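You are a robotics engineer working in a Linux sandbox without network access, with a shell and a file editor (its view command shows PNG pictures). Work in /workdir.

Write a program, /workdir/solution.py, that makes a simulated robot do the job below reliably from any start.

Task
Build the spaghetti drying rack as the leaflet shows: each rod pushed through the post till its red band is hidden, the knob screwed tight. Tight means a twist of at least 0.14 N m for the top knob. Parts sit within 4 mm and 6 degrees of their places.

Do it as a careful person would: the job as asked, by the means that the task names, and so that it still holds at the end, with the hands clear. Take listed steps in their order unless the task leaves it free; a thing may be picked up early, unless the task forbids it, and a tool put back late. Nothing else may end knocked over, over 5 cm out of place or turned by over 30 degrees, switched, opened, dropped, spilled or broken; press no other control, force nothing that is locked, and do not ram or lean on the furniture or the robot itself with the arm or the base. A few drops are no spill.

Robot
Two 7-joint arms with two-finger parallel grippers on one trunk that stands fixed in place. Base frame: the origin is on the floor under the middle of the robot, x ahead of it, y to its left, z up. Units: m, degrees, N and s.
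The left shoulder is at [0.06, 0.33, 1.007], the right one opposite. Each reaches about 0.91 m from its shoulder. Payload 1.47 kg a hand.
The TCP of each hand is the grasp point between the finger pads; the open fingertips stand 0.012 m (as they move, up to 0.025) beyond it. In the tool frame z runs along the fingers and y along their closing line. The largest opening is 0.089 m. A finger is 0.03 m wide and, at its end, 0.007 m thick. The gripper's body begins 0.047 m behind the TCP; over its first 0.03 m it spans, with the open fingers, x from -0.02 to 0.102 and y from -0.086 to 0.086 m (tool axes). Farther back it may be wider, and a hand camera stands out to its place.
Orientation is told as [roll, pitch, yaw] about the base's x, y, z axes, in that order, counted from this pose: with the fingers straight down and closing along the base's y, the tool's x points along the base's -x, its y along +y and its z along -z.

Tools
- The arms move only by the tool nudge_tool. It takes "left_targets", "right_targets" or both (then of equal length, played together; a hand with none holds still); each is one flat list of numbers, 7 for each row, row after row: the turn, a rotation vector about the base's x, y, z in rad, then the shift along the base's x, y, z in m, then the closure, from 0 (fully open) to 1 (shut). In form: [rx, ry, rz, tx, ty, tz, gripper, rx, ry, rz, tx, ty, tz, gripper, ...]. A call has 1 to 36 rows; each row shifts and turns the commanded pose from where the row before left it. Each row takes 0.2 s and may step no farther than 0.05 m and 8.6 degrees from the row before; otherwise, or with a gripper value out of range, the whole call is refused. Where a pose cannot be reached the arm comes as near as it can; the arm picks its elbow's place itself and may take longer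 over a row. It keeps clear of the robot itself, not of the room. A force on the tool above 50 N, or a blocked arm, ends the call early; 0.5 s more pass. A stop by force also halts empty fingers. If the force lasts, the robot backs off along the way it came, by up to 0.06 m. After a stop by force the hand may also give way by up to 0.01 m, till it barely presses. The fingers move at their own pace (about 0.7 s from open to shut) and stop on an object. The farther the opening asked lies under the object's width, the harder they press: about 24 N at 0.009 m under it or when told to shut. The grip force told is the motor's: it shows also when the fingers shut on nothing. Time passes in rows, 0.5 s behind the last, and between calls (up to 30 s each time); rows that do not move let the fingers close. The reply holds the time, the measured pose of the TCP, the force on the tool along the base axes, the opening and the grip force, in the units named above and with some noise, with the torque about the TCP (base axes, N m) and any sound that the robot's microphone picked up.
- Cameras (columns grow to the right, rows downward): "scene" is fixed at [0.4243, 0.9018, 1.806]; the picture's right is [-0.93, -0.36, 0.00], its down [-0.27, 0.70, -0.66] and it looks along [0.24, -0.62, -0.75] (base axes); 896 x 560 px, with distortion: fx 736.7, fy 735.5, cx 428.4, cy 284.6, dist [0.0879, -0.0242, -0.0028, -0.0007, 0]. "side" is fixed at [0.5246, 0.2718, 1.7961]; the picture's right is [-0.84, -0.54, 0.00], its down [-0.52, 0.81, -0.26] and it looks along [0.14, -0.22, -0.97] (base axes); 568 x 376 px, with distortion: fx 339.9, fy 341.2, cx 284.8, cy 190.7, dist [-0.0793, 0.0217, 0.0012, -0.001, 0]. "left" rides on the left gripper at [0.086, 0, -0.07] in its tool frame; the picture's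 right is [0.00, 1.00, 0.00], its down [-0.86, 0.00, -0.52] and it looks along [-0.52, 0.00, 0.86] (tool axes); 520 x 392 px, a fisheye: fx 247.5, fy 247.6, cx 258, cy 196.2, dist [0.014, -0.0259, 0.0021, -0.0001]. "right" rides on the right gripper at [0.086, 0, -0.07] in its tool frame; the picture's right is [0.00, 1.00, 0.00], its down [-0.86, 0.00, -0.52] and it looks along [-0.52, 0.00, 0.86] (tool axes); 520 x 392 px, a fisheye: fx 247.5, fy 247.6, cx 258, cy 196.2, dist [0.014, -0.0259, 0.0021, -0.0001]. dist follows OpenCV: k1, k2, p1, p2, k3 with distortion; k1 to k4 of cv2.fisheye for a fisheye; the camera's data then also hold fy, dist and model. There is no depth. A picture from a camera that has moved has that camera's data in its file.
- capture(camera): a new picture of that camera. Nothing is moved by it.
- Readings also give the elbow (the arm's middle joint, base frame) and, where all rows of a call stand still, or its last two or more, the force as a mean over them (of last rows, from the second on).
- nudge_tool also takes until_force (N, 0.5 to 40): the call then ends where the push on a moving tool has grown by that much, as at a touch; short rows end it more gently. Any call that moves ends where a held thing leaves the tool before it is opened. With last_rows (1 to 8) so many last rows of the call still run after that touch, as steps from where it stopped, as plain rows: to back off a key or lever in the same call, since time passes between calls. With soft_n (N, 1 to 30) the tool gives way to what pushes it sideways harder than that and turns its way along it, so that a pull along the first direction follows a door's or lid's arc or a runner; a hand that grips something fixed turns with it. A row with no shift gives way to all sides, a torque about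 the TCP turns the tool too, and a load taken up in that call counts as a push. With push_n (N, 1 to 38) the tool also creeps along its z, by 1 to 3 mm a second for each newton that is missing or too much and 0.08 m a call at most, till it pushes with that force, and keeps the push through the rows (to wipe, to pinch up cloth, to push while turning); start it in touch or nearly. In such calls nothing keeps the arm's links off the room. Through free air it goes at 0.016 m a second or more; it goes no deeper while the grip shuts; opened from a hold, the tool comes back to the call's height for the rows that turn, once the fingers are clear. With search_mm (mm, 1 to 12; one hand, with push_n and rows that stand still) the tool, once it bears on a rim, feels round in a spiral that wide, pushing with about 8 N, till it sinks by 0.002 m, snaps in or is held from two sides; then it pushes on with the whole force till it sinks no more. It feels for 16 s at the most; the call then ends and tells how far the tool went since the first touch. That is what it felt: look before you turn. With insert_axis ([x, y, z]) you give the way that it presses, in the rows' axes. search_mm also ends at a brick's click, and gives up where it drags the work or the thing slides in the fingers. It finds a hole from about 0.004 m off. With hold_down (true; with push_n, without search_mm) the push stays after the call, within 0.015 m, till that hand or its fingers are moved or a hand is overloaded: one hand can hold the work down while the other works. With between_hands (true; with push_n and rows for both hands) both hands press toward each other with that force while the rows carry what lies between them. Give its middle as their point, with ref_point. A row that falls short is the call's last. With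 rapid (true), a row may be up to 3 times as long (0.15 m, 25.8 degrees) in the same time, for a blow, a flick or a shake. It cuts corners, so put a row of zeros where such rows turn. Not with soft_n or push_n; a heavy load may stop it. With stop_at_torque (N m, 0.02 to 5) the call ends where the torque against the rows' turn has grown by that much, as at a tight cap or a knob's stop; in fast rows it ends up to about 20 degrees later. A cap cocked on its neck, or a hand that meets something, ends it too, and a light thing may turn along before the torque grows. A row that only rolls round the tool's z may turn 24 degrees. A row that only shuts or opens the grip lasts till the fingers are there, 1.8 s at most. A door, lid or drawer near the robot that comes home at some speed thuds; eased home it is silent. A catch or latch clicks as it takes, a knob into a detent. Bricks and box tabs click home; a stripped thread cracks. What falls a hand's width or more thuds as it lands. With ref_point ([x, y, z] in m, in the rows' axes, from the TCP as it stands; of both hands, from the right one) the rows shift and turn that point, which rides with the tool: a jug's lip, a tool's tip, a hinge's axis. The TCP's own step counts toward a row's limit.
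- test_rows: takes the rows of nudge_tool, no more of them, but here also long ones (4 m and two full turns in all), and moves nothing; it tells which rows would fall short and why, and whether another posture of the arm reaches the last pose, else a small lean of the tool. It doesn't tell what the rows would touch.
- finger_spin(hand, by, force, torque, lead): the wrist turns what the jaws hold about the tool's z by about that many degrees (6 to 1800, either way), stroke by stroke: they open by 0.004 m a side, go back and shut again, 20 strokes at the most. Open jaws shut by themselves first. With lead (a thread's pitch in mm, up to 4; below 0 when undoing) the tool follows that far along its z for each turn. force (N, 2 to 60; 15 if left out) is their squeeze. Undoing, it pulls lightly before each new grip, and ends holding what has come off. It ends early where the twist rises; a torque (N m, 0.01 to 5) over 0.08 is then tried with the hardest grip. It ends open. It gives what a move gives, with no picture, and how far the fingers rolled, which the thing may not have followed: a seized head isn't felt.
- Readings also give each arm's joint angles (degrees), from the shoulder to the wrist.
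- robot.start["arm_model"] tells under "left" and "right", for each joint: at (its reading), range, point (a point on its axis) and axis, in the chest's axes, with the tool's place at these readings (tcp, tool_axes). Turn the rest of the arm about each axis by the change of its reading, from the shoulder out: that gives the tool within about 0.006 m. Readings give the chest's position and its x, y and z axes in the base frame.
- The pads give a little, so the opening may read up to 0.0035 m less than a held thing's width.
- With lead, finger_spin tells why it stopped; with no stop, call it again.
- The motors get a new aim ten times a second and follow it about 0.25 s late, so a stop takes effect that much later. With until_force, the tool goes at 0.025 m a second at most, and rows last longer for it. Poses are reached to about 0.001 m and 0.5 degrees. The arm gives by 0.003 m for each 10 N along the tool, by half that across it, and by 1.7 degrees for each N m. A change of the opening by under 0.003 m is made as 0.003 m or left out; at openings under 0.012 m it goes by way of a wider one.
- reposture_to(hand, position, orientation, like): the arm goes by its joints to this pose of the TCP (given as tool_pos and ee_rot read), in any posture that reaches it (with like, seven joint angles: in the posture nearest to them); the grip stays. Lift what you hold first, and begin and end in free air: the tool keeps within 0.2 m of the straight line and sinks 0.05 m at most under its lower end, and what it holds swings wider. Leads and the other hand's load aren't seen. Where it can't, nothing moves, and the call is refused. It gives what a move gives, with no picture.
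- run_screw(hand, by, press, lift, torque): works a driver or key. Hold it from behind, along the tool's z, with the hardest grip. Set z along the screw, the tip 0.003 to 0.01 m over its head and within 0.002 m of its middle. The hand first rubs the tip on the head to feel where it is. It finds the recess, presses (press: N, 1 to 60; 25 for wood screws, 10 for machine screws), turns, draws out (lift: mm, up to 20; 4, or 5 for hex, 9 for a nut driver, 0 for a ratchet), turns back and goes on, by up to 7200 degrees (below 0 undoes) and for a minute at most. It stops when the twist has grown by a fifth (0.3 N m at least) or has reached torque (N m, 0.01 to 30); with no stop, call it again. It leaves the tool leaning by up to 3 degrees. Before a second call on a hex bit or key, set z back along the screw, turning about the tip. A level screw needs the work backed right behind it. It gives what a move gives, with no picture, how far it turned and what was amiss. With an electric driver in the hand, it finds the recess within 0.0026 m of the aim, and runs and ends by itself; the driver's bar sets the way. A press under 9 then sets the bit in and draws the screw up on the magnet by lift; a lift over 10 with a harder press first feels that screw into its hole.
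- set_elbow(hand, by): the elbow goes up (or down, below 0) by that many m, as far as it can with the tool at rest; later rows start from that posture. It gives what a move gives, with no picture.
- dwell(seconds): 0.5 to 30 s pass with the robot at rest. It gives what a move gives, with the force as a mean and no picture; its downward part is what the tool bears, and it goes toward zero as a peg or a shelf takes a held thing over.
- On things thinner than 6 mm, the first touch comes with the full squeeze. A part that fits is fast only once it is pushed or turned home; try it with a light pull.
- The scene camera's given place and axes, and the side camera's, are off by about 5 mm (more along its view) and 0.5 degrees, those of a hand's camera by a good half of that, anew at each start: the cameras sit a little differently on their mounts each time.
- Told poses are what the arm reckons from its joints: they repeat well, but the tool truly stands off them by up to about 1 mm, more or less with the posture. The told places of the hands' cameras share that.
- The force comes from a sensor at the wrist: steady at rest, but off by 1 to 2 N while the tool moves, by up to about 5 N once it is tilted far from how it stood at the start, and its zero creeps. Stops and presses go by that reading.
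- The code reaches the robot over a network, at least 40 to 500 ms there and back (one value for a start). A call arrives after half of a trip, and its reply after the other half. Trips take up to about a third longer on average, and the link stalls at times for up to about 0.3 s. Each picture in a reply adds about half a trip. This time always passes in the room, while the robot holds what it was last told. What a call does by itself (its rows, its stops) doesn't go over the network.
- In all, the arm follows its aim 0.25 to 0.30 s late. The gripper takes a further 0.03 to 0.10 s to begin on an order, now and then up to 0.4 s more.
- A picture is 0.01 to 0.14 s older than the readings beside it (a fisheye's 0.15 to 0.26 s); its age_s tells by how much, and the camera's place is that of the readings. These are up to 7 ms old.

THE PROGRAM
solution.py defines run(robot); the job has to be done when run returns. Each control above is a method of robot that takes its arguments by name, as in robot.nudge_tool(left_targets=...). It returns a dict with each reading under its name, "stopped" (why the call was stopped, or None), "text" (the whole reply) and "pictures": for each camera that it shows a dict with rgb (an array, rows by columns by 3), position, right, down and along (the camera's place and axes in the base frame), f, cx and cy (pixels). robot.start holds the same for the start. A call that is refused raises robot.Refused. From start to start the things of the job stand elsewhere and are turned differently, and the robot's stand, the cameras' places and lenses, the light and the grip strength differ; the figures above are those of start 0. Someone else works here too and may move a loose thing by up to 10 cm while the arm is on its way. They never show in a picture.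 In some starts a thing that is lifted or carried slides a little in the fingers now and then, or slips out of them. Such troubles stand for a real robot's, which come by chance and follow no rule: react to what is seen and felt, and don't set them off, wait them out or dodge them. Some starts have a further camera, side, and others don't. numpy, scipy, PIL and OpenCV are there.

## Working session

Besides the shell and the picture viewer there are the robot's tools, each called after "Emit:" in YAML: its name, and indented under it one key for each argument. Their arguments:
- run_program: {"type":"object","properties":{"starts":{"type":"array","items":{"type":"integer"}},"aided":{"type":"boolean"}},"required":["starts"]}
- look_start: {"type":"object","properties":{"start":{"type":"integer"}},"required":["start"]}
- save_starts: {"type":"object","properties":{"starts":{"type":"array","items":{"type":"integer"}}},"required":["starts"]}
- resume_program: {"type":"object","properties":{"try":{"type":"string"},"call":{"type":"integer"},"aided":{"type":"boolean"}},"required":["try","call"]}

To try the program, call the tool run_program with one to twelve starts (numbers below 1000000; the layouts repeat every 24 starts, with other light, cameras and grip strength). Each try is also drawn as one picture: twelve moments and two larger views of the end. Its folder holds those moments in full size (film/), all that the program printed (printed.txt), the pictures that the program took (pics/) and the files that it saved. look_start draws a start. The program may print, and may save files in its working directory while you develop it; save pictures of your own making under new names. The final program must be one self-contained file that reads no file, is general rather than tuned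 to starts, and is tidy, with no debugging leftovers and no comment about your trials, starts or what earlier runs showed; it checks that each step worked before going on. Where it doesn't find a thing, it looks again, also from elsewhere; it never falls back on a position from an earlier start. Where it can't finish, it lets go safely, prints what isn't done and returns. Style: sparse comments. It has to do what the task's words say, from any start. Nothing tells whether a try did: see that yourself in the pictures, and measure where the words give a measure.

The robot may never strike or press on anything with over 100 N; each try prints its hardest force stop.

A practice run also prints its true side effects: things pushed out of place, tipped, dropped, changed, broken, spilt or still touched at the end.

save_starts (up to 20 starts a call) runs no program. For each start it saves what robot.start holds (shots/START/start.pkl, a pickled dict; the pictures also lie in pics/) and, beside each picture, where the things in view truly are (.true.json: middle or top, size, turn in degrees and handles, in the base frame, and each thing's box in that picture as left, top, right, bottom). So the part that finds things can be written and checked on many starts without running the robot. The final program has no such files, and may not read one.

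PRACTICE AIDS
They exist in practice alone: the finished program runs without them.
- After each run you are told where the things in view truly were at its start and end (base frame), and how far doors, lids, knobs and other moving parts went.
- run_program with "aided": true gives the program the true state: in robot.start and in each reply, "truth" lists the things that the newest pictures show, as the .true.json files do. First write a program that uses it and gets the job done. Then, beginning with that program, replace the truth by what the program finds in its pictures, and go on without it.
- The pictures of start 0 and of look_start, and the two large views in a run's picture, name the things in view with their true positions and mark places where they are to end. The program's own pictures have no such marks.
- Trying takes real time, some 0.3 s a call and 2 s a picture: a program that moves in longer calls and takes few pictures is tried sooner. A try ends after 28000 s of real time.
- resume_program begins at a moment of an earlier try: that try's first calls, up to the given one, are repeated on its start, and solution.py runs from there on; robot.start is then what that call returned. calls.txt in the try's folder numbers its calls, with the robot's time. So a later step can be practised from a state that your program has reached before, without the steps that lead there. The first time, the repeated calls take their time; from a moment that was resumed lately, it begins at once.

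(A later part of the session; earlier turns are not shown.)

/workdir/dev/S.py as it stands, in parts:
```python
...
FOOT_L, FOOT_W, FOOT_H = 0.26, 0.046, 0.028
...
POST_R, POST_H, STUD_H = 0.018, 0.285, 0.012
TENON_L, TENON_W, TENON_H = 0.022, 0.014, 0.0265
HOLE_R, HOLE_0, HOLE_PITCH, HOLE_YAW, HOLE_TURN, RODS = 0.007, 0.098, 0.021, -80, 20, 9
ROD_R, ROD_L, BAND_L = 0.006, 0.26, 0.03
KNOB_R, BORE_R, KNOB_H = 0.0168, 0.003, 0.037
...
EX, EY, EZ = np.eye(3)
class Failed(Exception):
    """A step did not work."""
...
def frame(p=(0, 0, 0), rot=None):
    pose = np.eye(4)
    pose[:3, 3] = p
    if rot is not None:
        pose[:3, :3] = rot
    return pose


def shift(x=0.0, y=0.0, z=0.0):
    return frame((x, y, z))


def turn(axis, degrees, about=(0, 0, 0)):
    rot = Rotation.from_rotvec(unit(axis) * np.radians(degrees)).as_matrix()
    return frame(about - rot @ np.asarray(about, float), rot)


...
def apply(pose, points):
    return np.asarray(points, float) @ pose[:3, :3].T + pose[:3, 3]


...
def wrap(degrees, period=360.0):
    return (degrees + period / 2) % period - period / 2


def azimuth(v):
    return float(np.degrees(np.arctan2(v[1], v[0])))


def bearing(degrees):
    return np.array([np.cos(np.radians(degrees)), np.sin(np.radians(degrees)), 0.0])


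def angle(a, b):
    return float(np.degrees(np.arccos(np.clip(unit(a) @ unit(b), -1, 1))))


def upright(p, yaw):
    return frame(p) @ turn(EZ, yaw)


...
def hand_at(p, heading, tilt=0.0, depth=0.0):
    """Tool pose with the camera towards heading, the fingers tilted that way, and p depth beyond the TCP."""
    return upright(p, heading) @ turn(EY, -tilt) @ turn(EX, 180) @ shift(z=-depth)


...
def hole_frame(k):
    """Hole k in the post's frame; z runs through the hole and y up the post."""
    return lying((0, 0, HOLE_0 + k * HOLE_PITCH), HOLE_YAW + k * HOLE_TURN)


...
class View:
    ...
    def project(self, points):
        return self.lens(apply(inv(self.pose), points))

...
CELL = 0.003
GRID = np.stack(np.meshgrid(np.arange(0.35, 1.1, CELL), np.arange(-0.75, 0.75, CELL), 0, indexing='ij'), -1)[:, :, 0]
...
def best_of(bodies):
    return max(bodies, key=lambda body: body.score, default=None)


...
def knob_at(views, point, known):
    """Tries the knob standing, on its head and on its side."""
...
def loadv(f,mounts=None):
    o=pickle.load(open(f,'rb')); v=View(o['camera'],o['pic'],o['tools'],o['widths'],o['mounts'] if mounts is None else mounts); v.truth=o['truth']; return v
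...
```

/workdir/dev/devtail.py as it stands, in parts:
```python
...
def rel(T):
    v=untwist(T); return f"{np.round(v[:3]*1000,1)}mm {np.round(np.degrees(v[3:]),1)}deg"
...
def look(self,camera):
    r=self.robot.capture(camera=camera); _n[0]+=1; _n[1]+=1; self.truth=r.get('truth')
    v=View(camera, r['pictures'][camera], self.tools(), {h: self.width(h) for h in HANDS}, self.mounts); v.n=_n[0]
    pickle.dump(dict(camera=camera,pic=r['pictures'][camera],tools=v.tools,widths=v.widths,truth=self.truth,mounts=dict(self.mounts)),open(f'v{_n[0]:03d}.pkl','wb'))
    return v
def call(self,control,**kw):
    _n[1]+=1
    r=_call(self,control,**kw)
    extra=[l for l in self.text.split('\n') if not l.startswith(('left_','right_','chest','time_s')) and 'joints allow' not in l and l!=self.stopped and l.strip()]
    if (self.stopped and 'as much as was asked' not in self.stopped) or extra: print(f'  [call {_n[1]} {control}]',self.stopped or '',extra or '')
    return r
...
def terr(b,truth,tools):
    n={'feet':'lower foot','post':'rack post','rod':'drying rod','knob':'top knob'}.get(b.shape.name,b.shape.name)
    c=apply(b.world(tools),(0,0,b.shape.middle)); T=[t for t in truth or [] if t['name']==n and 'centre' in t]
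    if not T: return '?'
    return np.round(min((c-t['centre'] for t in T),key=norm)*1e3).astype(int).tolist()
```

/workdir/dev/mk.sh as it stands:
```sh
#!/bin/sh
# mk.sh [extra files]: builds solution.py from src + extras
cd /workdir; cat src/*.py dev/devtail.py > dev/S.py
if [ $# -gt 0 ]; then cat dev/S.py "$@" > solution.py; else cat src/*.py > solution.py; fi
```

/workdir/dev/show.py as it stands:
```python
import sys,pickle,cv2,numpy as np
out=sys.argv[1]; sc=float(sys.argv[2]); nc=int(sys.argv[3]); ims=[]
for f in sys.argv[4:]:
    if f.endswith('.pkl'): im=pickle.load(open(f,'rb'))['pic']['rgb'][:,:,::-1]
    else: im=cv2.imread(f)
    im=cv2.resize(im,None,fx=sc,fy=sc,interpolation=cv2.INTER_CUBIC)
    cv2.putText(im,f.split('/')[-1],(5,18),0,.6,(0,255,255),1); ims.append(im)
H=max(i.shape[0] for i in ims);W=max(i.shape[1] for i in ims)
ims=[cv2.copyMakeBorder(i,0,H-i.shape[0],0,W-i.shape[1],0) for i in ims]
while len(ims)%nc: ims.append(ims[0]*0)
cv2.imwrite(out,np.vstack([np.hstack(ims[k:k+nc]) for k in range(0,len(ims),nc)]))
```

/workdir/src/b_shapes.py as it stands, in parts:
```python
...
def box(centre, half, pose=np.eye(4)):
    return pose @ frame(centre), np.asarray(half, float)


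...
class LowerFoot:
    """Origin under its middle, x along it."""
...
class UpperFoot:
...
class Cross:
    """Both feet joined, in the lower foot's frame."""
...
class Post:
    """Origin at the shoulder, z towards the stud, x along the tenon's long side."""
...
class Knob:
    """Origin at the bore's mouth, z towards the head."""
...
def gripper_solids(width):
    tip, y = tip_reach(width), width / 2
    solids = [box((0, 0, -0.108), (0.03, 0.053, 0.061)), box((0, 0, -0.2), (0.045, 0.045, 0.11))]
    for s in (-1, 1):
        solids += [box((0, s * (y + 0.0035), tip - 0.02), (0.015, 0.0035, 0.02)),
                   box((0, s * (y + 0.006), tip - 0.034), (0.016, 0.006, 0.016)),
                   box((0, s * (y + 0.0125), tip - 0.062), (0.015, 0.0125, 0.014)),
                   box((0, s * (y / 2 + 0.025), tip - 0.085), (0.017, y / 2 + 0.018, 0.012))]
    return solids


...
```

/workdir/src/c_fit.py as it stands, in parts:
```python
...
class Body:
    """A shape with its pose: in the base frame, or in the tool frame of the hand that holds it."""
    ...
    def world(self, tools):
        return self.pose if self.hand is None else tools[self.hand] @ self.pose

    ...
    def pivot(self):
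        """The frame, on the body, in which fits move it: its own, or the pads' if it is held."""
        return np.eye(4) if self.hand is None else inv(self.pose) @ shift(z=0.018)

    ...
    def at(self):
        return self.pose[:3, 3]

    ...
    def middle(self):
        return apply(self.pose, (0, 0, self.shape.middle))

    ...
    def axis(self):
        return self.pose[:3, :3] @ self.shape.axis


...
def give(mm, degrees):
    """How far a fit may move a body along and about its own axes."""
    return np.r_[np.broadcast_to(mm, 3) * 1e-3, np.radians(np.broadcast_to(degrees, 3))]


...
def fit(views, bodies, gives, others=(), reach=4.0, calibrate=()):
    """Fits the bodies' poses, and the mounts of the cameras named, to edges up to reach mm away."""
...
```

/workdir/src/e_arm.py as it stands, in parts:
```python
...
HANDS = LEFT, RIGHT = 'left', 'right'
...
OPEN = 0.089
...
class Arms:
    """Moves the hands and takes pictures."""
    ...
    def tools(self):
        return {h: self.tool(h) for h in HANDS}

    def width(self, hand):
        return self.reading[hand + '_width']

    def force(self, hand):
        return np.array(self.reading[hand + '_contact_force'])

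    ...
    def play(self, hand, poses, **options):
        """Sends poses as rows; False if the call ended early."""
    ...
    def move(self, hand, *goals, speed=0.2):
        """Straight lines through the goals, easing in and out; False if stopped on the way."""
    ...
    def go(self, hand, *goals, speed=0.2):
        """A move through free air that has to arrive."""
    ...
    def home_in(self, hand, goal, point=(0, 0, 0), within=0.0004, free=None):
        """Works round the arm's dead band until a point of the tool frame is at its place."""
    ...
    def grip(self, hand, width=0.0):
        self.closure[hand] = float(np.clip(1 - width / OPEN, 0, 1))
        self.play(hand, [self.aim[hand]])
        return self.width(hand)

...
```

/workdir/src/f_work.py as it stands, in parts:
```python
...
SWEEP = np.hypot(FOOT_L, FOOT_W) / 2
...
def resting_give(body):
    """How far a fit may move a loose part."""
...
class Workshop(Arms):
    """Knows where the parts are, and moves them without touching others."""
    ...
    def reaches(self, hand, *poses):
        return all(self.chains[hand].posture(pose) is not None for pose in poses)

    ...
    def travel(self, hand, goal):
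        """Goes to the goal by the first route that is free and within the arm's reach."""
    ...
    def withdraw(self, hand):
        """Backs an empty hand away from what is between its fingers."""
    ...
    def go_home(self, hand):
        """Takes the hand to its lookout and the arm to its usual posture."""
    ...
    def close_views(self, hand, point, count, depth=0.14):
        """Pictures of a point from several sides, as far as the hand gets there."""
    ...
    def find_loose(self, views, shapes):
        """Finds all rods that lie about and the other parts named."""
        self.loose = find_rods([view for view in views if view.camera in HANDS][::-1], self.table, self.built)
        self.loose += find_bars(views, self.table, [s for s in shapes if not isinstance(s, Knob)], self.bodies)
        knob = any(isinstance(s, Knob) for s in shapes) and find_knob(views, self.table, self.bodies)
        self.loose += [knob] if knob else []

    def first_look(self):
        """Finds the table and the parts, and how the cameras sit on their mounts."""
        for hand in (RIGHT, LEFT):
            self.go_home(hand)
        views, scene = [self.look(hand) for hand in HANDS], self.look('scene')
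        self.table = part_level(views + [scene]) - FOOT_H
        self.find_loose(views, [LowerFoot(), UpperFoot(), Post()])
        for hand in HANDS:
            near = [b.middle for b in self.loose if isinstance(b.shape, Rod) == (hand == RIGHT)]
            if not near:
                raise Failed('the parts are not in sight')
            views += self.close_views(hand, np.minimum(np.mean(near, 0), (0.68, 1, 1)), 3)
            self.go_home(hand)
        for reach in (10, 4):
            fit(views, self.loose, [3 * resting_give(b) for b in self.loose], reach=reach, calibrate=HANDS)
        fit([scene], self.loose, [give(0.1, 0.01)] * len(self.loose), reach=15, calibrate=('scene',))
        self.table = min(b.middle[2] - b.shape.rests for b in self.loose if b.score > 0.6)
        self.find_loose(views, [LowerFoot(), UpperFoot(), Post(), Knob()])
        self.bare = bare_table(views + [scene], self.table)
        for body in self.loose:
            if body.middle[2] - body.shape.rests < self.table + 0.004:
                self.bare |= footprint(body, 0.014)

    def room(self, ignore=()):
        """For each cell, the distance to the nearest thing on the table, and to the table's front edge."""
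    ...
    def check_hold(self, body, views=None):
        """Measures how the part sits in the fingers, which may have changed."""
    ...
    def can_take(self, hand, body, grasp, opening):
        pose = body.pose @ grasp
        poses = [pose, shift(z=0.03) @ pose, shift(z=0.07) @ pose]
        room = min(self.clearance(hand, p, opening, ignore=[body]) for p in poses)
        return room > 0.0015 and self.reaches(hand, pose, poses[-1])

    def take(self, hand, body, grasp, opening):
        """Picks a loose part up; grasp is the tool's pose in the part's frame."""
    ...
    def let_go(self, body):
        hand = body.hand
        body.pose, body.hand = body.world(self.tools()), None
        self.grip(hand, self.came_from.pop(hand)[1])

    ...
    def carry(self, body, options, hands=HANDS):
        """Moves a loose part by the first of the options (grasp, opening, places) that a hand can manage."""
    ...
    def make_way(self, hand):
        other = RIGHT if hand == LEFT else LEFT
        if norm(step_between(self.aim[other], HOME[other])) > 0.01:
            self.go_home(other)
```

```bash
cd /workdir; python - <<'EOF'
s=open('src/f_work.py').read()
s=s.replace('''        fit([scene], self.loose, [give(0.1, 0.01)] * len(self.loose), reach=15, calibrate=('scene',))
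        self.table = min(b.middle[2] - b.shape.rests for b in self.loose if b.score > 0.6)
        self.find_loose(views, [LowerFoot(), UpperFoot(), Post(), Knob()])
''','''        self.find_loose(views, [LowerFoot(), UpperFoot(), Post(), Knob()])
        fit(views, self.loose, [resting_give(b) for b in self.loose], reach=3, calibrate=HANDS)
        bars = [b for b in self.loose if not isinstance(b.shape, (Rod, Knob))]
        self.table = min((b.middle[2] - b.shape.rests for b in bars), default=self.table)
        for reach in (15, 5):
            fit([scene], self.loose, [give(0.1, 0.01)] * len(self.loose), reach=reach, calibrate=('scene',))
''')
open('src/f_work.py','w').write(s)
EOF
cat > src/g_job.py <<'EOF'


# ---------------------------------------------------------------- the job

BUILD_YAW, ROD_HEADING, ROD_TILT, ROD_GRIP = 45, 80, 58, 0.07
KNOB_GRIP, TIGHT = 0.04, 0.14
SHAPES = (LowerFoot, UpperFoot, Post, Knob)
SEATED_POST, STANDING_FOOT = give(2, (1, 1, 3)), give((3, 3, 0.3), (0.1, 0.1, 3))


def facing(place, held, heading):
    """The tool pose that brings a round part to its place with the camera towards heading."""
    tool = place @ inv(held)
    return turn(place[:3, 2], heading - azimuth(tool[:3, 0]), place[:3, 3]) @ tool


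def foot_grasps(foot, offsets=(0.045, 0.07, 0.09)):
    grasps = [(turn(EZ, flip) @ hand_at((-offset, 0, FOOT_H - 0.002), 0, tilt), offset * 400 + tilt)
              for offset in offsets for tilt in (0, 25, 45) for flip in (0, 180)]
    grasps.sort(key=lambda g: g[1] + 0.05 * abs(azimuth((foot.pose @ g[0])[:3, 0])))
    return [grasp for grasp, _ in grasps]


def axis_grasp(body, height, sense, tilt, depth):
    """A grasp across a lying round part, in the part's frame."""
    point = apply(body.pose, (0, 0, height))
    slope = np.degrees(np.arcsin(sense * body.axis[2]))
    return inv(body.pose) @ hand_at(point, azimuth(sense * body.axis), tilt + slope, depth)


class Job(Workshop):
    def __init__(self, robot):
        super().__init__(robot)
        self.base = self.post = self.knob = None
        self.tight = False

    def part(self, kind):
        body = next((b for b in self.loose if isinstance(b.shape, kind)), None)
        if body is None:
            raise Failed(f'the {kind.name} is not in sight')
        return body

    def add(self, body):
        if body in self.loose:
            self.loose.remove(body)
        self.built.append(body)
        return body

    def fit_rack(self, views, reach=3):
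        """Follows the feet and the post, which has some play in them."""
        bodies = [body for body in (self.base, self.post) if body]
        fit(views, bodies, [STANDING_FOOT, SEATED_POST][:len(bodies)], self.bodies, reach)
        if max(body.score for body in bodies) < 0.5:
            raise Failed('the rack is not where it was')

    def choose_site(self):
        """A place where the feet can turn and both hands reach the post."""
        room, inset = self.room([b for b in self.loose if isinstance(b.shape, (LowerFoot, Knob))])
        distance = norm((GRID - self.chains[LEFT].shoulder)[..., :2], axis=-1)
        cost = (distance + 8 * np.maximum(SWEEP + 0.02 - room, 0) + 3 * np.maximum(0.11 - inset, 0)
                + 8 * np.maximum(distance - 0.61, 0) + (inset < 0.06))
        for i in np.argsort(cost[::2, ::2], axis=None)[:400:4]:
            site = GRID[::2, ::2].reshape(-1, 3)[i] + self.table * EZ
            top = site + (FOOT_H + POST_H) * EZ
            if (self.reaches(LEFT, hand_at(top + 0.07 * EZ, 0))
                    and self.reaches(RIGHT, hand_at(top - ROD_GRIP * bearing(ROD_HEADING), ROD_HEADING, ROD_TILT))):
                self.site = site
                return
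        raise Failed('there is no room to build the rack')

    def knob_moves(self, knob):
        """Ways to pick the knob up and set it down, those that leave it most upright first."""
        lies, moves = abs(knob.axis[2]) < 0.7, []
        headings = sorted(wrap(azimuth(knob.axis) + np.arange(0, 360, 90)), key=abs) if lies else (0, -35, 35, -70, 70)
        spots = self.spots(knob, 0.04, knob.middle - (0.1, 0, 0) * (knob.middle[0] > 0.65))[:12]
        for heading in headings:
            slope = np.degrees(np.arctan2(knob.axis @ bearing(heading), -knob.axis[2]))
            by_ends = abs(knob.axis @ bearing(heading + 90)) > 0.7
            for tip in (0,) if by_ends else (wrap(180 - slope), 90, -90, 0):
                for tilt in (0, -27, 63, 30, 50):
                    rise = 0 if by_ends else round(-np.cos(np.radians(slope + tip)))
                    if -30 < tilt + tip < 68:
                        grasp = inv(knob.pose) @ hand_at(knob.middle, heading, tilt, 0.0184) @ shift(x=0.003)
                        ends = (60, -60) if by_ends else (0, -40, 40)
                        places = [hand_at(spot + 0.0185 * EZ, end, tilt + tip, 0.0184) @ shift(x=0.003) @ inv(grasp)
                                  for spot in spots for end in ends]
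                        moves.append((-rise, abs(heading) + abs(tip) / 2, (grasp, 0.06, places)))
        return [move for *_, move in sorted(moves, key=lambda move: move[:2])]

    def knob_grasp(self, knob):
        grasps = [inv(knob.pose) @ hand_at(knob.at + KNOB_GRIP * EZ, heading) for heading in (0, -40, 40, -80, 80)]
        return next((grasp for grasp in grasps if self.can_take(LEFT, knob, grasp, 0.056)), None)

    def ready_knob(self):
        """Stands the knob upright, clear of the rack and within the left hand's reach."""
        for _ in range(5):
            knob = self.part(Knob)
            hand = LEFT if knob.middle[1] > 0 else RIGHT
            self.make_way(hand)
            views = self.close_views(hand, knob.middle, 2, depth=0.1)
            seen = knob_at(views, knob.middle, [b for b in self.bodies if b is not knob]) if views else knob
            if seen.score < 0.55:
                raise Failed('the knob is not where it was')
            knob.pose = seen.pose
            if abs(knob.axis[2]) > 0.7:
                knob.pose = frame(knob.middle) @ turn(EX, 0 if knob.axis[2] > 0 else 180) @ shift(z=-KNOB_H / 2)
            clear = norm((knob.at - self.site)[:2]) > SWEEP + KNOB_R + 0.008 or self.post
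            if knob.axis[2] > 0.7 and clear and self.knob_grasp(knob) is not None:
                return knob
            self.carry(knob, self.knob_moves(knob), (hand, RIGHT if hand == LEFT else LEFT))
        raise Failed('the knob does not stand upright')

    def make_room(self):
        self.choose_site()
        knob = self.part(Knob)
        if knob.axis[2] < 0.7 or norm((knob.at - self.site)[:2]) < SWEEP + KNOB_R + 0.012:
            self.ready_knob()

    def lay_lower_foot(self):
        foot = self.part(LowerFoot)
        options = []
        for grasp in foot_grasps(foot):
            places = [upright(self.site, BUILD_YAW + flip) for flip in (0, 180)]
            options.append((grasp, 0.066, sorted(places, key=lambda p: abs(azimuth((p @ grasp)[:3, 0])))))
        hand = self.carry(foot, options)
        fit([self.look(hand)], [foot], [give((4, 4, 1), (0.1, 0.1, 4))], self.bodies, reach=5)
        if foot.score < 0.6:
            raise Failed('the lower foot does not lie where it should')
        self.base = self.add(foot)

    def lower_in(self, body, seat, depth, point, views):
        """Lowers a held part by depth into the seat that seat() gives; True once it is down."""
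        hand = body.hand
        for n, offset in enumerate(((0, 0), (0, 0), (1, 0), (-1, 0), (0, 1), (0, -1), (1, 1), (-1, -1))):
            self.go(hand, shift(z=depth + 0.005) @ seat() @ inv(body.pose), speed=0.06)
            pictures = views()
            self.check_hold(body, pictures)
            self.fit_rack(pictures, reach=2)
            goal = seat() @ shift(*np.multiply(offset, 0.0009)) @ inv(body.pose)
            self.go(hand, shift(z=depth + 0.003) @ goal, speed=0.04)
            self.home_in(hand, shift(z=depth + 0.003) @ goal, apply(body.pose, point), within=0.0003, free=EZ)
            self.feel(hand, (0, 0, -depth - 0.008), 6, step=0.002)
            if self.width(hand) < 0.006:
                raise Failed(f'the {body.shape.name} slipped out')
            if body.world(self.tools())[2, 3] - seat()[2, 3] < 0.35 * depth:
                return
            self.go(hand, shift(z=0.006) @ self.tool(hand), speed=0.04)
        raise Failed(f'the {body.shape.name} does not go in')

    def cross_upper_foot(self):
        foot = self.part(UpperFoot)
        grasp = next((g for g in foot_grasps(foot, (0.045, 0.065)) if self.can_take(LEFT, foot, g, 0.064)), None)
        if grasp is None:
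            raise Failed('the upper foot cannot be reached')
        self.make_way(LEFT)
        self.take(LEFT, foot, grasp, 0.064)
        flip = min((90, -90), key=lambda a: abs(azimuth((self.base.pose @ turn(EZ, a) @ grasp)[:3, 0])))

        def seat():
            return self.base.pose @ turn(EZ, flip)

        self.travel(LEFT, shift(z=0.05) @ seat() @ inv(foot.pose))
        self.fit_rack([self.look(LEFT)], reach=5)
        self.lower_in(foot, seat, FOOT_H / 2, (0, 0, 0), lambda: [self.look(LEFT)])
        self.let_go(foot)
        self.go(LEFT, shift(z=0.08) @ self.aim[LEFT], speed=0.12)
        cross = Body(Cross(), self.base.pose)
        fit([self.look(LEFT)], [cross], [STANDING_FOOT], reach=3)
        if cross.score < 0.6:
            raise Failed('the feet are not joined')
        self.loose.remove(foot)
        self.base, self.built = cross, [cross]

    def stand_post(self):
        post = self.part(Post)
        grasps = [axis_grasp(post, height, 1, 0, 0.01) for height in (0.12, 0.1, 0.08)]
        grasp = next((g for g in grasps if self.can_take(LEFT, post, g, 0.056)), None)
        if grasp is None:
            raise Failed('the post cannot be reached')
        self.make_way(LEFT)
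        self.take(LEFT, post, grasp, 0.056)
        flip = min((0, 180), key=lambda a: abs(azimuth((self.base.pose @ turn(EZ, a) @ grasp)[:3, 2]) + 45))

        def seat():
            return self.base.pose @ shift(z=FOOT_H) @ turn(EZ, flip)

        self.travel(LEFT, shift(z=0.065) @ seat() @ inv(post.pose))
        self.travel(RIGHT, hand_at(self.base.at + 0.075 * EZ - 0.14 * bearing(50), 50, 68))
        self.fit_rack([self.look(hand) for hand in HANDS], reach=5)
        self.lower_in(post, seat, TENON_H, (0, 0, -TENON_H), lambda: [self.look(hand) for hand in HANDS])
        self.let_go(post)
        self.grip(LEFT, 0.07)
        self.withdraw(LEFT)
        stood = Body(Post(seated=True), seat())
        fit([self.look(hand) for hand in HANDS], [stood], [SEATED_POST], [self.base])
        if stood.score < 0.55 or angle(stood.axis, EZ) > 4 or norm(stood.at - seat()[:3, 3]) > 0.004:
            raise Failed('the post does not stand in the feet')
        self.loose.remove(post)
        self.post = self.add(stood)
        for hand in (RIGHT, LEFT):
            self.go_home(hand)

    def over_post(self, heading, height):
        return hand_at(apply(self.post.pose, (0, 0, POST_H)) + height * EZ, heading)

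    def turn_rack(self, degrees, heading):
        """Turns the rack by the top of its post, and ends holding that with the camera towards heading."""
        self.grip(LEFT, 0.06)
        if norm(self.aim[LEFT][:3, 3] - self.over_post(0, 0)[:3, 3]) > 0.02:
            self.travel(LEFT, self.over_post(heading - degrees, 0.05))
            self.fit_rack([self.look(LEFT)], reach=5)
        self.go(LEFT, self.over_post(heading - degrees, 0.008), speed=0.08)
        self.fit_rack([self.look(LEFT)])
        self.go(LEFT, self.over_post(heading - degrees, 0.008), speed=0.05)
        if not Post.grips[0] < self.grip(LEFT) < Post.grips[1]:
            raise Failed('the fingers missed the post')
        self.spin_rack(degrees)

    def spin_rack(self, degrees):
        top, start = apply(self.post.pose, (0, 0, POST_H)), self.aim[LEFT]
        turns = [turn(EZ, a, top) for a in np.linspace(0, degrees, int(abs(degrees) / 3) + 2)[1:]]
        if not self.play(LEFT, [t @ start for t in turns + turns[-1:] * 2]):
            raise Failed('the rack does not turn')
        for body in self.built:
            body.pose = turns[-1] @ body.pose
        self.fit_rack([self.look(LEFT)], reach=4)

    def hole(self, k):
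        pose = self.post.pose @ hole_frame(k)
        return pose if pose[:3, 2] @ bearing(ROD_HEADING) > 0 else pose @ turn(EY, 180)

    def present_hole(self, k):
        for _ in range(5):
            need = wrap(ROD_HEADING - azimuth(self.hole(k)[:3, 2]))
            if abs(need) < 6 and self.closure[LEFT] == 1:
                return
            step = np.clip(need, -45, 45)
            self.turn_rack(step, ROD_HEADING)
        raise Failed('the rack does not turn')

    def rod_grasp(self, rod, sense):
        under = np.clip(rod.at[2] - self.table - 0.002, 0.004, 0.01)
        depth = 0.025 + (0.015 * np.sin(np.radians(ROD_TILT)) - under) / np.cos(np.radians(ROD_TILT))
        return axis_grasp(rod, -sense * ROD_GRIP, sense, ROD_TILT, depth)

    def take_rod(self):
        rods = sorted((b for b in self.loose if isinstance(b.shape, Rod)), key=lambda rod: -rod.at[1])
        for rod in rods:
            if rod.axis @ bearing(20) < 0:
                rod.pose = rod.pose @ turn(EY, 180)
            grasp = self.rod_grasp(rod, 1)
            if self.can_take(RIGHT, rod, grasp, 0.022):
                self.take(RIGHT, rod, grasp, 0.022)
                return rod
        raise Failed('no rod can be reached')

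    def push_rod(self, k):
        self.present_hole(k)
        rod = self.take_rod()

        def short_by(distance, offset=(0, 0)):
            return self.hole(k) @ shift(*offset, -distance) @ inv(rod.pose)

        def align(reach):
            view = self.look(RIGHT)
            self.check_hold(rod, [view])
            self.fit_rack([view], reach)

        entry, tip = ROD_L / 2 + POST_R, (0, 0, ROD_L / 2)
        self.travel(RIGHT, short_by(entry + 0.03))
        align(4)
        for offset in ((0, 0), (0, 0), (0, 0.002), (0, -0.002), (0.002, 0), (-0.002, 0), None):
            if offset is None:
                raise Failed('the rod does not go into its hole')
            self.go(RIGHT, short_by(entry + 0.006), speed=0.06)
            align(2)
            way = self.hole(k)[:3, 2]
            self.go(RIGHT, short_by(entry + 0.004, offset), speed=0.04)
            self.home_in(RIGHT, short_by(entry + 0.004, offset), apply(rod.pose, tip), within=0.0006, free=way)
            if not self.feel(RIGHT, way * 0.016, 4, step=0.002):
                break
            self.go(RIGHT, frame(-0.01 * way) @ self.tool(RIGHT), speed=0.04)
        left = -apply(inv(self.hole(k)), rod.world(self.tools())[:3, 3])[2]
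        self.feel(RIGHT, way * (left - 0.025), 15, step=0.005)
        align(2)
        left = -apply(inv(self.hole(k)), rod.world(self.tools())[:3, 3])[2]
        self.feel(RIGHT, way * left, 15, step=0.005)
        self.let_go(rod)
        self.go(RIGHT, frame(-0.03 * way + 0.04 * EZ) @ self.aim[RIGHT], speed=0.08)
        self.go(RIGHT, frame(-0.08 * way) @ self.aim[RIGHT])
        view = self.look(RIGHT)
        rod.pose = self.hole(k)
        fit([view], [self.post, rod], [SEATED_POST, give((1, 1, 6), (2, 2, 0.1))], self.bodies)
        off = apply(inv(self.hole(k)), rod.at)[2]
        print(f'rod {k} off {off * 1e3:.1f} {rod.score:.2f}')
        if rod.score < 0.5 or abs(off) > 0.003:
            raise Failed('the rod is not through the post')
        self.loose.remove(rod)
        self.post.shape = Post(k + 1, seated=True)
        self.go_home(RIGHT)

    def side_view(self):
        top = apply(self.post.pose, (0, 0, POST_H))
        return hand_at(top - 0.19 * bearing(ROD_HEADING) - 0.04 * EZ, ROD_HEADING, 98)

    def set_knob(self):
        need = wrap(ROD_HEADING - azimuth(self.base.axis), 180)
        if abs(need) > 15:
            if self.closure[LEFT] < 1:
                self.turn_rack(0, ROD_HEADING)
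            self.spin_rack(need - 180 * (need > 40))
        self.grip(LEFT, 0.06)
        self.withdraw(LEFT)
        self.go_home(LEFT)
        knob = self.ready_knob()
        self.take(LEFT, knob, self.knob_grasp(knob), 0.056)

        def above(height, offset=(0, 0)):
            return facing(self.post.pose @ shift(*offset, POST_H + height), knob.pose, 0)

        self.travel(LEFT, above(STUD_H + 0.018))
        self.travel(RIGHT, self.side_view())
        for offset in ((0, 0), (0, 0), (0.0015, 0), (-0.0015, 0), (0, 0.0015), (0, -0.0015), None):
            if offset is None:
                raise Failed('the knob does not go on its stud')
            for reach in (4, 2):
                views = [self.look(hand) for hand in HANDS]
                self.check_hold(knob, views)
                self.fit_rack(views, reach)
                self.go(LEFT, above(STUD_H + 0.004, offset), speed=0.05)
            self.home_in(LEFT, above(STUD_H + 0.004, offset), knob.at, within=0.0003, free=EZ)
            self.feel(LEFT, (0, 0, -0.014), 4, step=0.002)
            views = [self.look(hand) for hand in HANDS]
            self.check_hold(knob, views)
            mouth = apply(inv(self.post.pose), knob.world(self.tools())[:3, 3]) - POST_H * EZ
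            print('mouth', np.round(mouth * 1e3, 1))
            if mouth[2] < STUD_H - 0.003:
                break
            self.go(LEFT, above(STUD_H + 0.008), speed=0.05)
        self.let_go(knob)
        self.knob = self.add(knob)

    def tighten_knob(self):
        outward = self.base.axis * np.sign(self.base.axis @ bearing(ROD_HEADING + 180))
        hold = hand_at(self.base.at + 0.112 * outward + 0.02 * EZ, azimuth(-outward), 58, 0.022)
        self.grip(RIGHT, 0.07)
        self.travel(RIGHT, frame(0.06 * outward + 0.03 * EZ) @ hold)
        self.go(RIGHT, frame(0.06 * outward + 0.004 * EZ) @ hold, hold, speed=0.08)
        if not Cross.grips[0] < self.grip(RIGHT) < Cross.grips[1]:
            raise Failed('the fingers missed the foot')
        for _ in range(8):
            now = self.tool(LEFT)
            height = now[2, 3] - apply(self.post.pose, (0, 0, POST_H))[2]
            self.aim[LEFT] = now
            self.go(LEFT, self.over_post(azimuth(now[:3, 0]), max(height, KNOB_GRIP)), speed=0.04)
            self.call('finger_spin', hand=LEFT, by=720, lead=1.0, torque=1.5 * TIGHT)
            if 'twist' in self.text and 'rose' in self.text:
                break
        self.aim[LEFT], self.closure[LEFT] = self.tool(LEFT), 1 - self.width(LEFT) / OPEN
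        self.grip(LEFT, 0.056)
        self.grip(RIGHT, 0.07)
        self.go(RIGHT, frame(0.07 * outward + 0.004 * EZ) @ self.aim[RIGHT], speed=0.08)
        self.go(LEFT, shift(z=0.03) @ self.aim[LEFT], speed=0.08)
        self.travel(RIGHT, self.side_view())
        self.knob.pose = self.post.pose @ shift(z=POST_H + 0.001)
        fit([self.look(RIGHT)], [self.post, self.knob], [SEATED_POST, give((1, 1, 4), (1, 1, 0.1))], self.bodies)
        rise = apply(inv(self.post.pose), self.knob.at)[2] - POST_H
        print('rise', round(rise * 1e3, 1), self.knob.score)
        for hand in (RIGHT, LEFT):
            self.go_home(hand)

    def steps(self):
        yield 'finding the parts', self.first_look
        yield 'making room', self.make_room
        yield 'the lower foot', self.lay_lower_foot
        yield 'the upper foot', self.cross_upper_foot
        yield 'the post', self.stand_post
        for k in range(RODS):
            yield f'rod {k + 1}', lambda k=k: self.push_rod(k)
        yield 'setting the knob on', self.set_knob
        yield 'tightening the knob', self.tighten_knob


def run(robot):
    job = Job(robot)
    for name, step in job.steps():
        print('STEP', name, job.reading['time_s'])
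        step()
EOF
cat >> dev/devtail.py <<'EOF'
_play=Arms.play; _feel=Arms.feel; _ch=Workshop.check_hold; _fr=Job.fit_rack; _rf=Workshop.refit; _cs=Job.choose_site
def feel(self,hand,way,force,step=.004):
    a=self.tool(hand); r=_feel(self,hand,way,force,step); print(f'  feel {hand} {norm(way)*1e3:.0f} went {norm((self.tool(hand)-a)[:3,3])*1e3:.1f} {r} F{self.force(hand)}'); return r
def ch(self,body,views=None):
    old=body.pose
    try: _ch(self,body,views)
    finally: print(f'  v{_n[0]} hold {body.shape.name} {body.score:.2f} moved {rel(inv(body.pivot())@inv(old)@body.pose@body.pivot())} err {terr(body,self.truth,self.tools())} w{self.width(body.hand)}')
def fr(self,views,reach=3):
    old=[b.pose for b in (self.base,self.post) if b]
    try: _fr(self,views,reach)
    finally: print(f'  v{_n[0]} rack',*[f'{b.score:.2f} {rel(inv(o)@b.pose)} err {terr(b,self.truth,self.tools())};' for b,o in zip((self.base,self.post),old)], f'tilt {angle(self.post.axis,EZ):.1f}' if self.post else '')
def rf(self,views,body,**k):
    old=body.pose
    try: _rf(self,views,body,**k)
    finally: print(f'  v{_n[0]} refit {body.shape.name} {body.score:.2f} {rel(inv(old)@body.pose)} err {terr(body,self.truth,self.tools())}')
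def cs(self):
    _cs(self); print('  site',self.site,'room',self.room([b for b in self.loose if isinstance(b.shape,(LowerFoot,Knob))])[0][tuple(np.round((self.site-GRID[0,0])[:2]/CELL).astype(int))])
Arms.feel=feel; Workshop.check_hold=ch; Job.fit_rack=fr; Workshop.refit=rf; Job.choose_site=cs
import builtins,sys,traceback
_run=run
def run(robot):
    log=open('log.txt','w'); pr=builtins.print; g=globals()
    g['print']=lambda *a,**k:(pr(*a,**k,file=log),log.flush())
    t=time.time()
    try: _run(robot)
    except Exception: print(traceback.format_exc())
    print('real',round(time.time()-t)); 
    pr(open('log.txt').read().strip().split('\n')[-2][:200])
EOF
echo > dev/empty.py; sh dev/mk.sh dev/empty.py; python -c "import solution"
```

```text
(no output)
```

Emit:
run_program:
  starts: [46]
  aided: true

```text
start 46: the program ran to its end; ended at 210 s after 131 calls; force stops 0; side effects: drier post is still touched; picture: runs/019_start46/film.png
truly, at the start (base frame, m): lower foot middle [0.715, 0.098, 0.754], turned -90.0 degrees; upper foot middle [0.732, 0.325, 0.762], turned 0.0 degrees; rack post middle [0.701, 0.421, 0.766], turned -90.0 degrees; drying rod middle [0.707, -0.115, 0.766], turned -18.0 degrees; drying rod middle [0.698, -0.143, 0.766], turned -18.0 degrees; drying rod middle [0.689, -0.17, 0.766], turned -18.0 degrees; drying rod middle [0.68, -0.198, 0.766], turned -18.0 degrees; drying rod middle [0.671, -0.227, 0.766], turned -18.0 degrees; drying rod middle [0.662, -0.253, 0.766], turned -18.0 degrees; drying rod middle [0.653, -0.28, 0.766], turned -18.0 degrees; drying rod middle [0.644, -0.309, 0.766], turned -18.0 degrees; drying rod middle [0.635, -0.336, 0.766], turned -18.0 degrees; top knob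 middle [0.555, 0.357, 0.766], turned 123.0 degrees
truly, at the end (base frame, m): lower foot middle [0.553, 0.13, 0.754], turned 165.0 degrees; upper foot middle [0.553, 0.13, 0.754], turned -105.0 degrees; rack post middle [0.554, 0.13, 0.904], turned 163.0 degrees; drying rod middle [0.707, -0.115, 0.766], turned -18.0 degrees; drying rod middle [0.698, -0.143, 0.766], turned -18.0 degrees; drying rod middle [0.689, -0.17, 0.766], turned -18.0 degrees; drying rod middle [0.68, -0.198, 0.766], turned -18.0 degrees; drying rod middle [0.671, -0.227, 0.766], turned -18.0 degrees; drying rod middle [0.662, -0.253, 0.766], turned -18.0 degrees; drying rod middle [0.653, -0.28, 0.766], turned -18.0 degrees; drying rod middle [0.644, -0.309, 0.766], turned -18.0 degrees; drying rod middle [0.635, -0.336, 0.766], turned -18.0 degrees; top knob middle [0.555, 0.357, 0.766], turned 123.0 degrees; rod board middle [0.671, -0.226, 0.753], turned -108.0 degrees; post board middle [0.7, 0.369, 0.751], turned -90.0 degrees
```

```bash
cd /workdir; cat runs/019_start46/log.txt | cut -c1-200; cat runs/019_start46/printed.txt
```

```text
STEP finding the parts 0.0
STEP making room 48.3
  site [0.548  0.126  0.7391] room 0.14754419
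STEP the lower foot 48.3
  v10 refit lower foot 0.98 [-0.7 -0.3 -1.1]mm [-0.   0.1 -0.1]deg err [0, 0, -2]
  v11 refit lower foot 0.95 [0.  0.2 0.1]mm [ 0.   0.2 -0. ]deg err [0, 0, -2]
  feel left 30 went 30.4 False F[-0.2  0.2  0.1]
  v12 hold lower foot 0.97 moved [-0.5  0.7  0.1]mm [0.1 0.2 0.1]deg err [0, -1, -2] w0.046
  v13 hold lower foot 0.97 moved [ 0.5  0.2 -0.2]mm [ 0.1 -0.1  0. ]deg err [0, -2, -2] w0.046
  feel left 14 went 7.9 True F[-0.3  0.2 -1.7]
STEP the upper foot 95.2
  v15 refit upper foot 0.98 [-0.4 -0.4 -0.7]mm [ 0.   0.2 -0.1]deg err [0, -1, -2]
  v16 refit upper foot 0.97 [-0.2  0.   0. ]mm [ 0.  0. -0.]deg err [0, -1, -2]
  feel left 30 went 30.7 False F[-0.2  0.1  0.3]
  v17 hold upper foot 0.91 moved [-0.1  1.1 -0.3]mm [ 0.1  0.1 -0.1]deg err [1, -1, -1] w0.046
  v18 rack 0.95 [-0.5 -0.2  0.2]mm [-0.   0.   0.1]deg err [1, -1, -1]; 
  v19 hold upper foot 0.98 moved [ 0.1 -0.6 -0.2]mm [-0.1 -0.1 -0. ]deg err [0, -1, -2] w0.046
  v19 rack 0.92 [0.1 0.2 0.1]mm [-0.  0.  0.]deg err [-1, -1, -1]; 
  feel left 22 went 16.4 True F[-0.2  0.2 -1.8]
STEP the post 121.8
  v21 refit post 0.92 [-0.2  0.2 -0.2]mm [ 0.1 -0.   0.9]deg err [-1, -1, -1]
  v22 refit post 0.90 [-0.2  0.3  0.1]mm [-0.  0. -0.]deg err [-1, -1, 0]
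  feel left 30 went 30.2 False F[-0.3  0.1  0. ]
  v23 hold post 0.87 moved [-0.8  1.4  0.4]mm [ 0.3 -0.  -0. ]deg err [-1, -1, -1] w0.0355
  v25 rack 0.94 [ 1.5  0.7 -0.1]mm [-0.  0. -0.]deg err [1, 1, -1]; 
  v27 hold post 0.77 moved [ 0.2 -0.9  1.2]mm [ 0.  -0.3 -0. ]deg err [0, -1, -2] w0.0355
  v27 rack 0.93 [ 0.1 -0.1 -0. ]mm [-0. -0. -0.]deg err [1, 1, -1]; 
  feel left 34 went 27.4 True F[ 0.7  0.2 -0.4]
STEP rod 1 175.9
  v30 rack 0.96 [-0.2 -0.4 -0. ]mm [-0.  -0.  -0.1]deg err [1, -1, -1]; 0.89 [ 0.2 -0.4 -0.3]mm [-0.2  0.1 -0.3]deg err [0, 0, -1]; tilt 0.2
  v31 rack 0.96 [ 0.2 -0.  -0. ]mm [-0. -0.  0.]deg err [1, -1, -1]; 0.88 [ 0.3 -0.7 -0. ]mm [-0.2 -0.   0.1]deg err [1, 0, -1]; tilt 0.1
  v32 rack 0.18 [ 1.8 -0.7  0. ]mm [0.  0.  1.6]deg err [0, -2, -1]; 0.85 [1.8 0.6 0.1]mm [ 0.  -0.1 11.1]deg err [0, -1, -2]; tilt 0.1
  v33 rack 0.18 [0.3 1.8 0. ]mm [-0.  -0.  -0.8]deg err [1, 0, -1]; 0.93 [0.2 0.  0.1]mm [-0.2  0.1  1.4]deg err [1, 0, -1]; tilt 0.1
  v34 rack 0.07 [ 1.  -1.7  0. ]mm [0.  0.  0.3]deg err [-1, -2, -1]; 0.91 [1.7 0.5 0.1]mm [ 0.3 -0.   7.5]deg err [0, -1, -2]; tilt 0.2
  v35 rack 0.04 [-0.6  0.  -0. ]mm [-0.  -0.   0.3]deg err [-2, -2, -1]; 0.87 [ 0.2  0.1 -0.1]mm [-0.2  0.1  0.7]deg err [1, 0, -1]; tilt 0.1
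  v36 rack 0.07 [1.1 0.4 0. ]mm [-0.  0.  0.]deg err [-1, -2, -1]; 0.89 [ 0.3  0.5 -0.2]mm [-0.   0.1  2. ]deg err [1, 0, -2]; tilt 0.2
Traceback (most recent call last):
  File "solution.py", line 1592, in run
    try: _run(robot)
         ~~~~^^^^^^^
  File "solution.py", line 1509, in run
    step()
    ~~~~^^
  File "solution.py", line 1500, in <lambda>
    yield f'rod {k + 1}', lambda k=k: self.push_rod(k)
                                      ~~~~~~~~~~~~~^^^
  File "solution.py", line 1380, in push_rod
    rod = self.take_rod()
  File "solution.py", line 1376, in take_rod
    raise Failed('no rod can be reached')
<run_path>.Failed: no rod can be reached

real 272
```

```bash
cd /workdir/dev; cat > t11.py <<'EOF'
from S import *
ims=[]
for f in ('/workdir/runs/019_start46/v021.pkl',):
    v=loadv(f); T=v.tools[v.camera]; print(v.widths)
    for x in (.015,):
        y,z=np.meshgrid(np.arange(-.08,.08,.0002),np.arange(.035,-.06,-.0002))
        P=apply(T,np.stack([x+0*y,y,z],-1)); px=v.project(P).astype(np.float32)
        im=cv2.remap(v.rgb[:,:,::-1].copy(),px[...,0],px[...,1],cv2.INTER_CUBIC); im=(255*(im/255.)**.55).astype(np.uint8)
        for k in range(-80,81,10): cv2.line(im,(int((k+80)*5),0),(int((k+80)*5),8),(0,255,255),1); cv2.putText(im,str(k),(int((k+80)*5),20),0,.35,(0,255,255))
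        for k in range(30,-61,-10): cv2.line(im,(0,(35-k)*5),(800,(35-k)*5),(0,255,255),1); cv2.putText(im,str(k),(2,(35-k)*5-2),0,.35,(0,255,255))
        ims.append(im)
cv2.imwrite('v/a.png',np.vstack(ims))
EOF
python t11.py
```

```text
{'left': 0.0556, 'right': 0.0888}
```

View /workdir/dev/v/a.png

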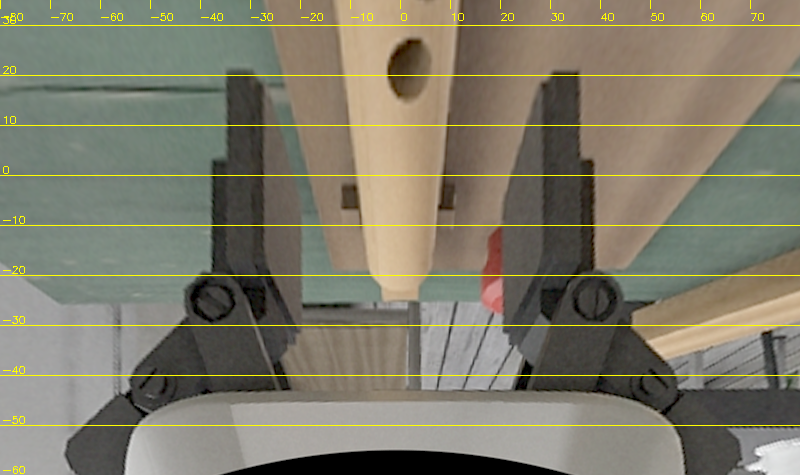

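```bash
cd /workdir; python - <<'EOF'
s=open('src/b_shapes.py').read()
s=s.replace('''                   box((0, s * (y + 0.006), tip - 0.034), (0.016, 0.006, 0.016)),
                   box((0, s * (y + 0.0125), tip - 0.062), (0.015, 0.0125, 0.014)),
''','''                   box((0, s * (y + 0.005), tip - 0.03), (0.015, 0.005, 0.012)),
                   box((0, s * (y + 0.009), tip - 0.048), (0.015, 0.009, 0.009)),
                   box((0, s * (y + 0.013), tip - 0.064), (0.015, 0.015, 0.011)),
''')
open('src/b_shapes.py','w').write(s)
s=open('src/g_job.py').read()
s=s.replace("grasp, 0.022)","grasp, 0.02)").replace("0.004, 0.01)","0.004, 0.008)")
s=s.replace('''        for body in self.built:
            body.pose = turns[-1] @ body.pose
        self.fit_rack([self.look(LEFT)], reach=4)
''','''        views, before = [self.look(LEFT)], self.post.pose
        tries = [Body(self.post.shape, turn(EZ, share * degrees, top) @ before) for share in (1, 0.85, 0.7)]
        for post in tries:
            fit(views, [post], [give(2, (1, 1, 6))], [self.base], reach=3)
        self.post.pose = best_of(tries).pose
        turned = wrap(azimuth(self.post.pose[:3, 0]) - azimuth(before[:3, 0]))
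        self.base.pose = turn(EZ, turned, self.base.at) @ self.base.pose
        self.fit_rack(views, reach=6)
''')
s=s.replace('''(distance + 8 * np.maximum(SWEEP + 0.02 - room, 0) + 3 * np.maximum(0.11 - inset, 0)
                + 8 * np.maximum(distance - 0.61, 0) + (inset < 0.06))''','''(0.5 * distance + 10 * np.maximum(SWEEP + 0.008 - room, 0) + np.maximum(SWEEP + 0.03 - room, 0)
                + 3 * np.maximum(0.11 - inset, 0) + 8 * np.maximum(distance - 0.605, 0) + (inset < 0.06))''')
open('src/g_job.py','w').write(s)
EOF
sh dev/mk.sh dev/empty.py; python -c "import solution"
```

```text
(no output)
```

Emit:
run_program:
  starts: [46]
  aided: true

```text
start 46: the program ran to its end; ended at 83 s after 34 calls; force stops 0; side effects: none; picture: runs/020_start46/film.png
truly, at the start (base frame, m): lower foot middle [0.715, 0.098, 0.754], turned -90.0 degrees; upper foot middle [0.732, 0.325, 0.762], turned 0.0 degrees; rack post middle [0.701, 0.421, 0.766], turned -90.0 degrees; drying rod middle [0.707, -0.115, 0.766], turned -18.0 degrees; drying rod middle [0.698, -0.143, 0.766], turned -18.0 degrees; drying rod middle [0.689, -0.17, 0.766], turned -18.0 degrees; drying rod middle [0.68, -0.198, 0.766], turned -18.0 degrees; drying rod middle [0.671, -0.227, 0.766], turned -18.0 degrees; drying rod middle [0.662, -0.253, 0.766], turned -18.0 degrees; drying rod middle [0.653, -0.28, 0.766], turned -18.0 degrees; drying rod middle [0.644, -0.309, 0.766], turned -18.0 degrees; drying rod middle [0.635, -0.336, 0.766], turned -18.0 degrees; top knob middle [0.555, 0.357, 0.766], turned 123.0 degrees
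truly, at the end (base frame, m): lower foot middle [0.801, 0.068, 0.754], turned -92.0 degrees; upper foot middle [0.732, 0.325, 0.762], turned 0.0 degrees; rack post middle [0.701, 0.421, 0.766], turned -90.0 degrees; drying rod middle [0.707, -0.115, 0.766], turned -18.0 degrees; drying rod middle [0.698, -0.143, 0.766], turned -18.0 degrees; drying rod middle [0.689, -0.17, 0.766], turned -18.0 degrees; drying rod middle [0.68, -0.198, 0.766], turned -18.0 degrees; drying rod middle [0.671, -0.227, 0.766], turned -18.0 degrees; drying rod middle [0.662, -0.253, 0.766], turned -18.0 degrees; drying rod middle [0.653, -0.28, 0.766], turned -18.0 degrees; drying rod middle [0.644, -0.309, 0.766], turned -18.0 degrees; drying rod middle [0.635, -0.336, 0.766], turned -18.0 degrees; top knob middle [0.555, 0.357, 0.766], turned 123.0 degrees; rod board middle [0.671, -0.226, 0.753], turned -108.0 degrees; rack leaflet middle [1.024, 0.12, 0.873], turned -97.0 degrees; post board middle [0.7, 0.37, 0.751], turned -90.0 degrees
```

```bash
cd /workdir; cat runs/020_start46/log.txt | cut -c1-200 | grep -v "^  *[~^]\|File"; cat runs/020_start46/calls.txt | cut -c1-150 | tail -22; python dev/show.py dev/v/a.png 0.7 4 runs/020_start46/v00{1,4,5,6,7,8,9}.pkl runs/020_start46/v010.pkl
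```

```text
STEP finding the parts 0.0
STEP making room 48.9
  site [0.554  0.132  0.7393] room 0.14272559
STEP the lower foot 48.9
  v10 refit lower foot 0.96 [-0.3 -0.3 -1.3]mm [-0.   0.3 -0.2]deg err [0, 0, -2]
  v11 refit lower foot 0.50 [-0.  -0.  -0.1]mm [-0.  0. -0.]deg err [-86, 30, -2]
Traceback (most recent call last):
<run_path>.Failed: the lower foot is not where it was

real 104
13 27.4 s nudge_tool
14 27.6 s capture
15 27.7 s test_rows
16 31.4 s nudge_tool
17 31.5 s test_rows
18 34.1 s nudge_tool
19 34.2 s capture
20 34.4 s test_rows
21 38.8 s nudge_tool
22 38.9 s capture
23 39.0 s test_rows
24 44.1 s nudge_tool
25 44.2 s capture
26 44.3 s test_rows
27 47.4 s nudge_tool
28 48.9 s reposture_to
29 75.7 s test_rows
30 80.5 s nudge_tool
31 81.5 s nudge_tool
32 81.6 s capture
33 83.1 s nudge_tool
34 83.2 s capture
```

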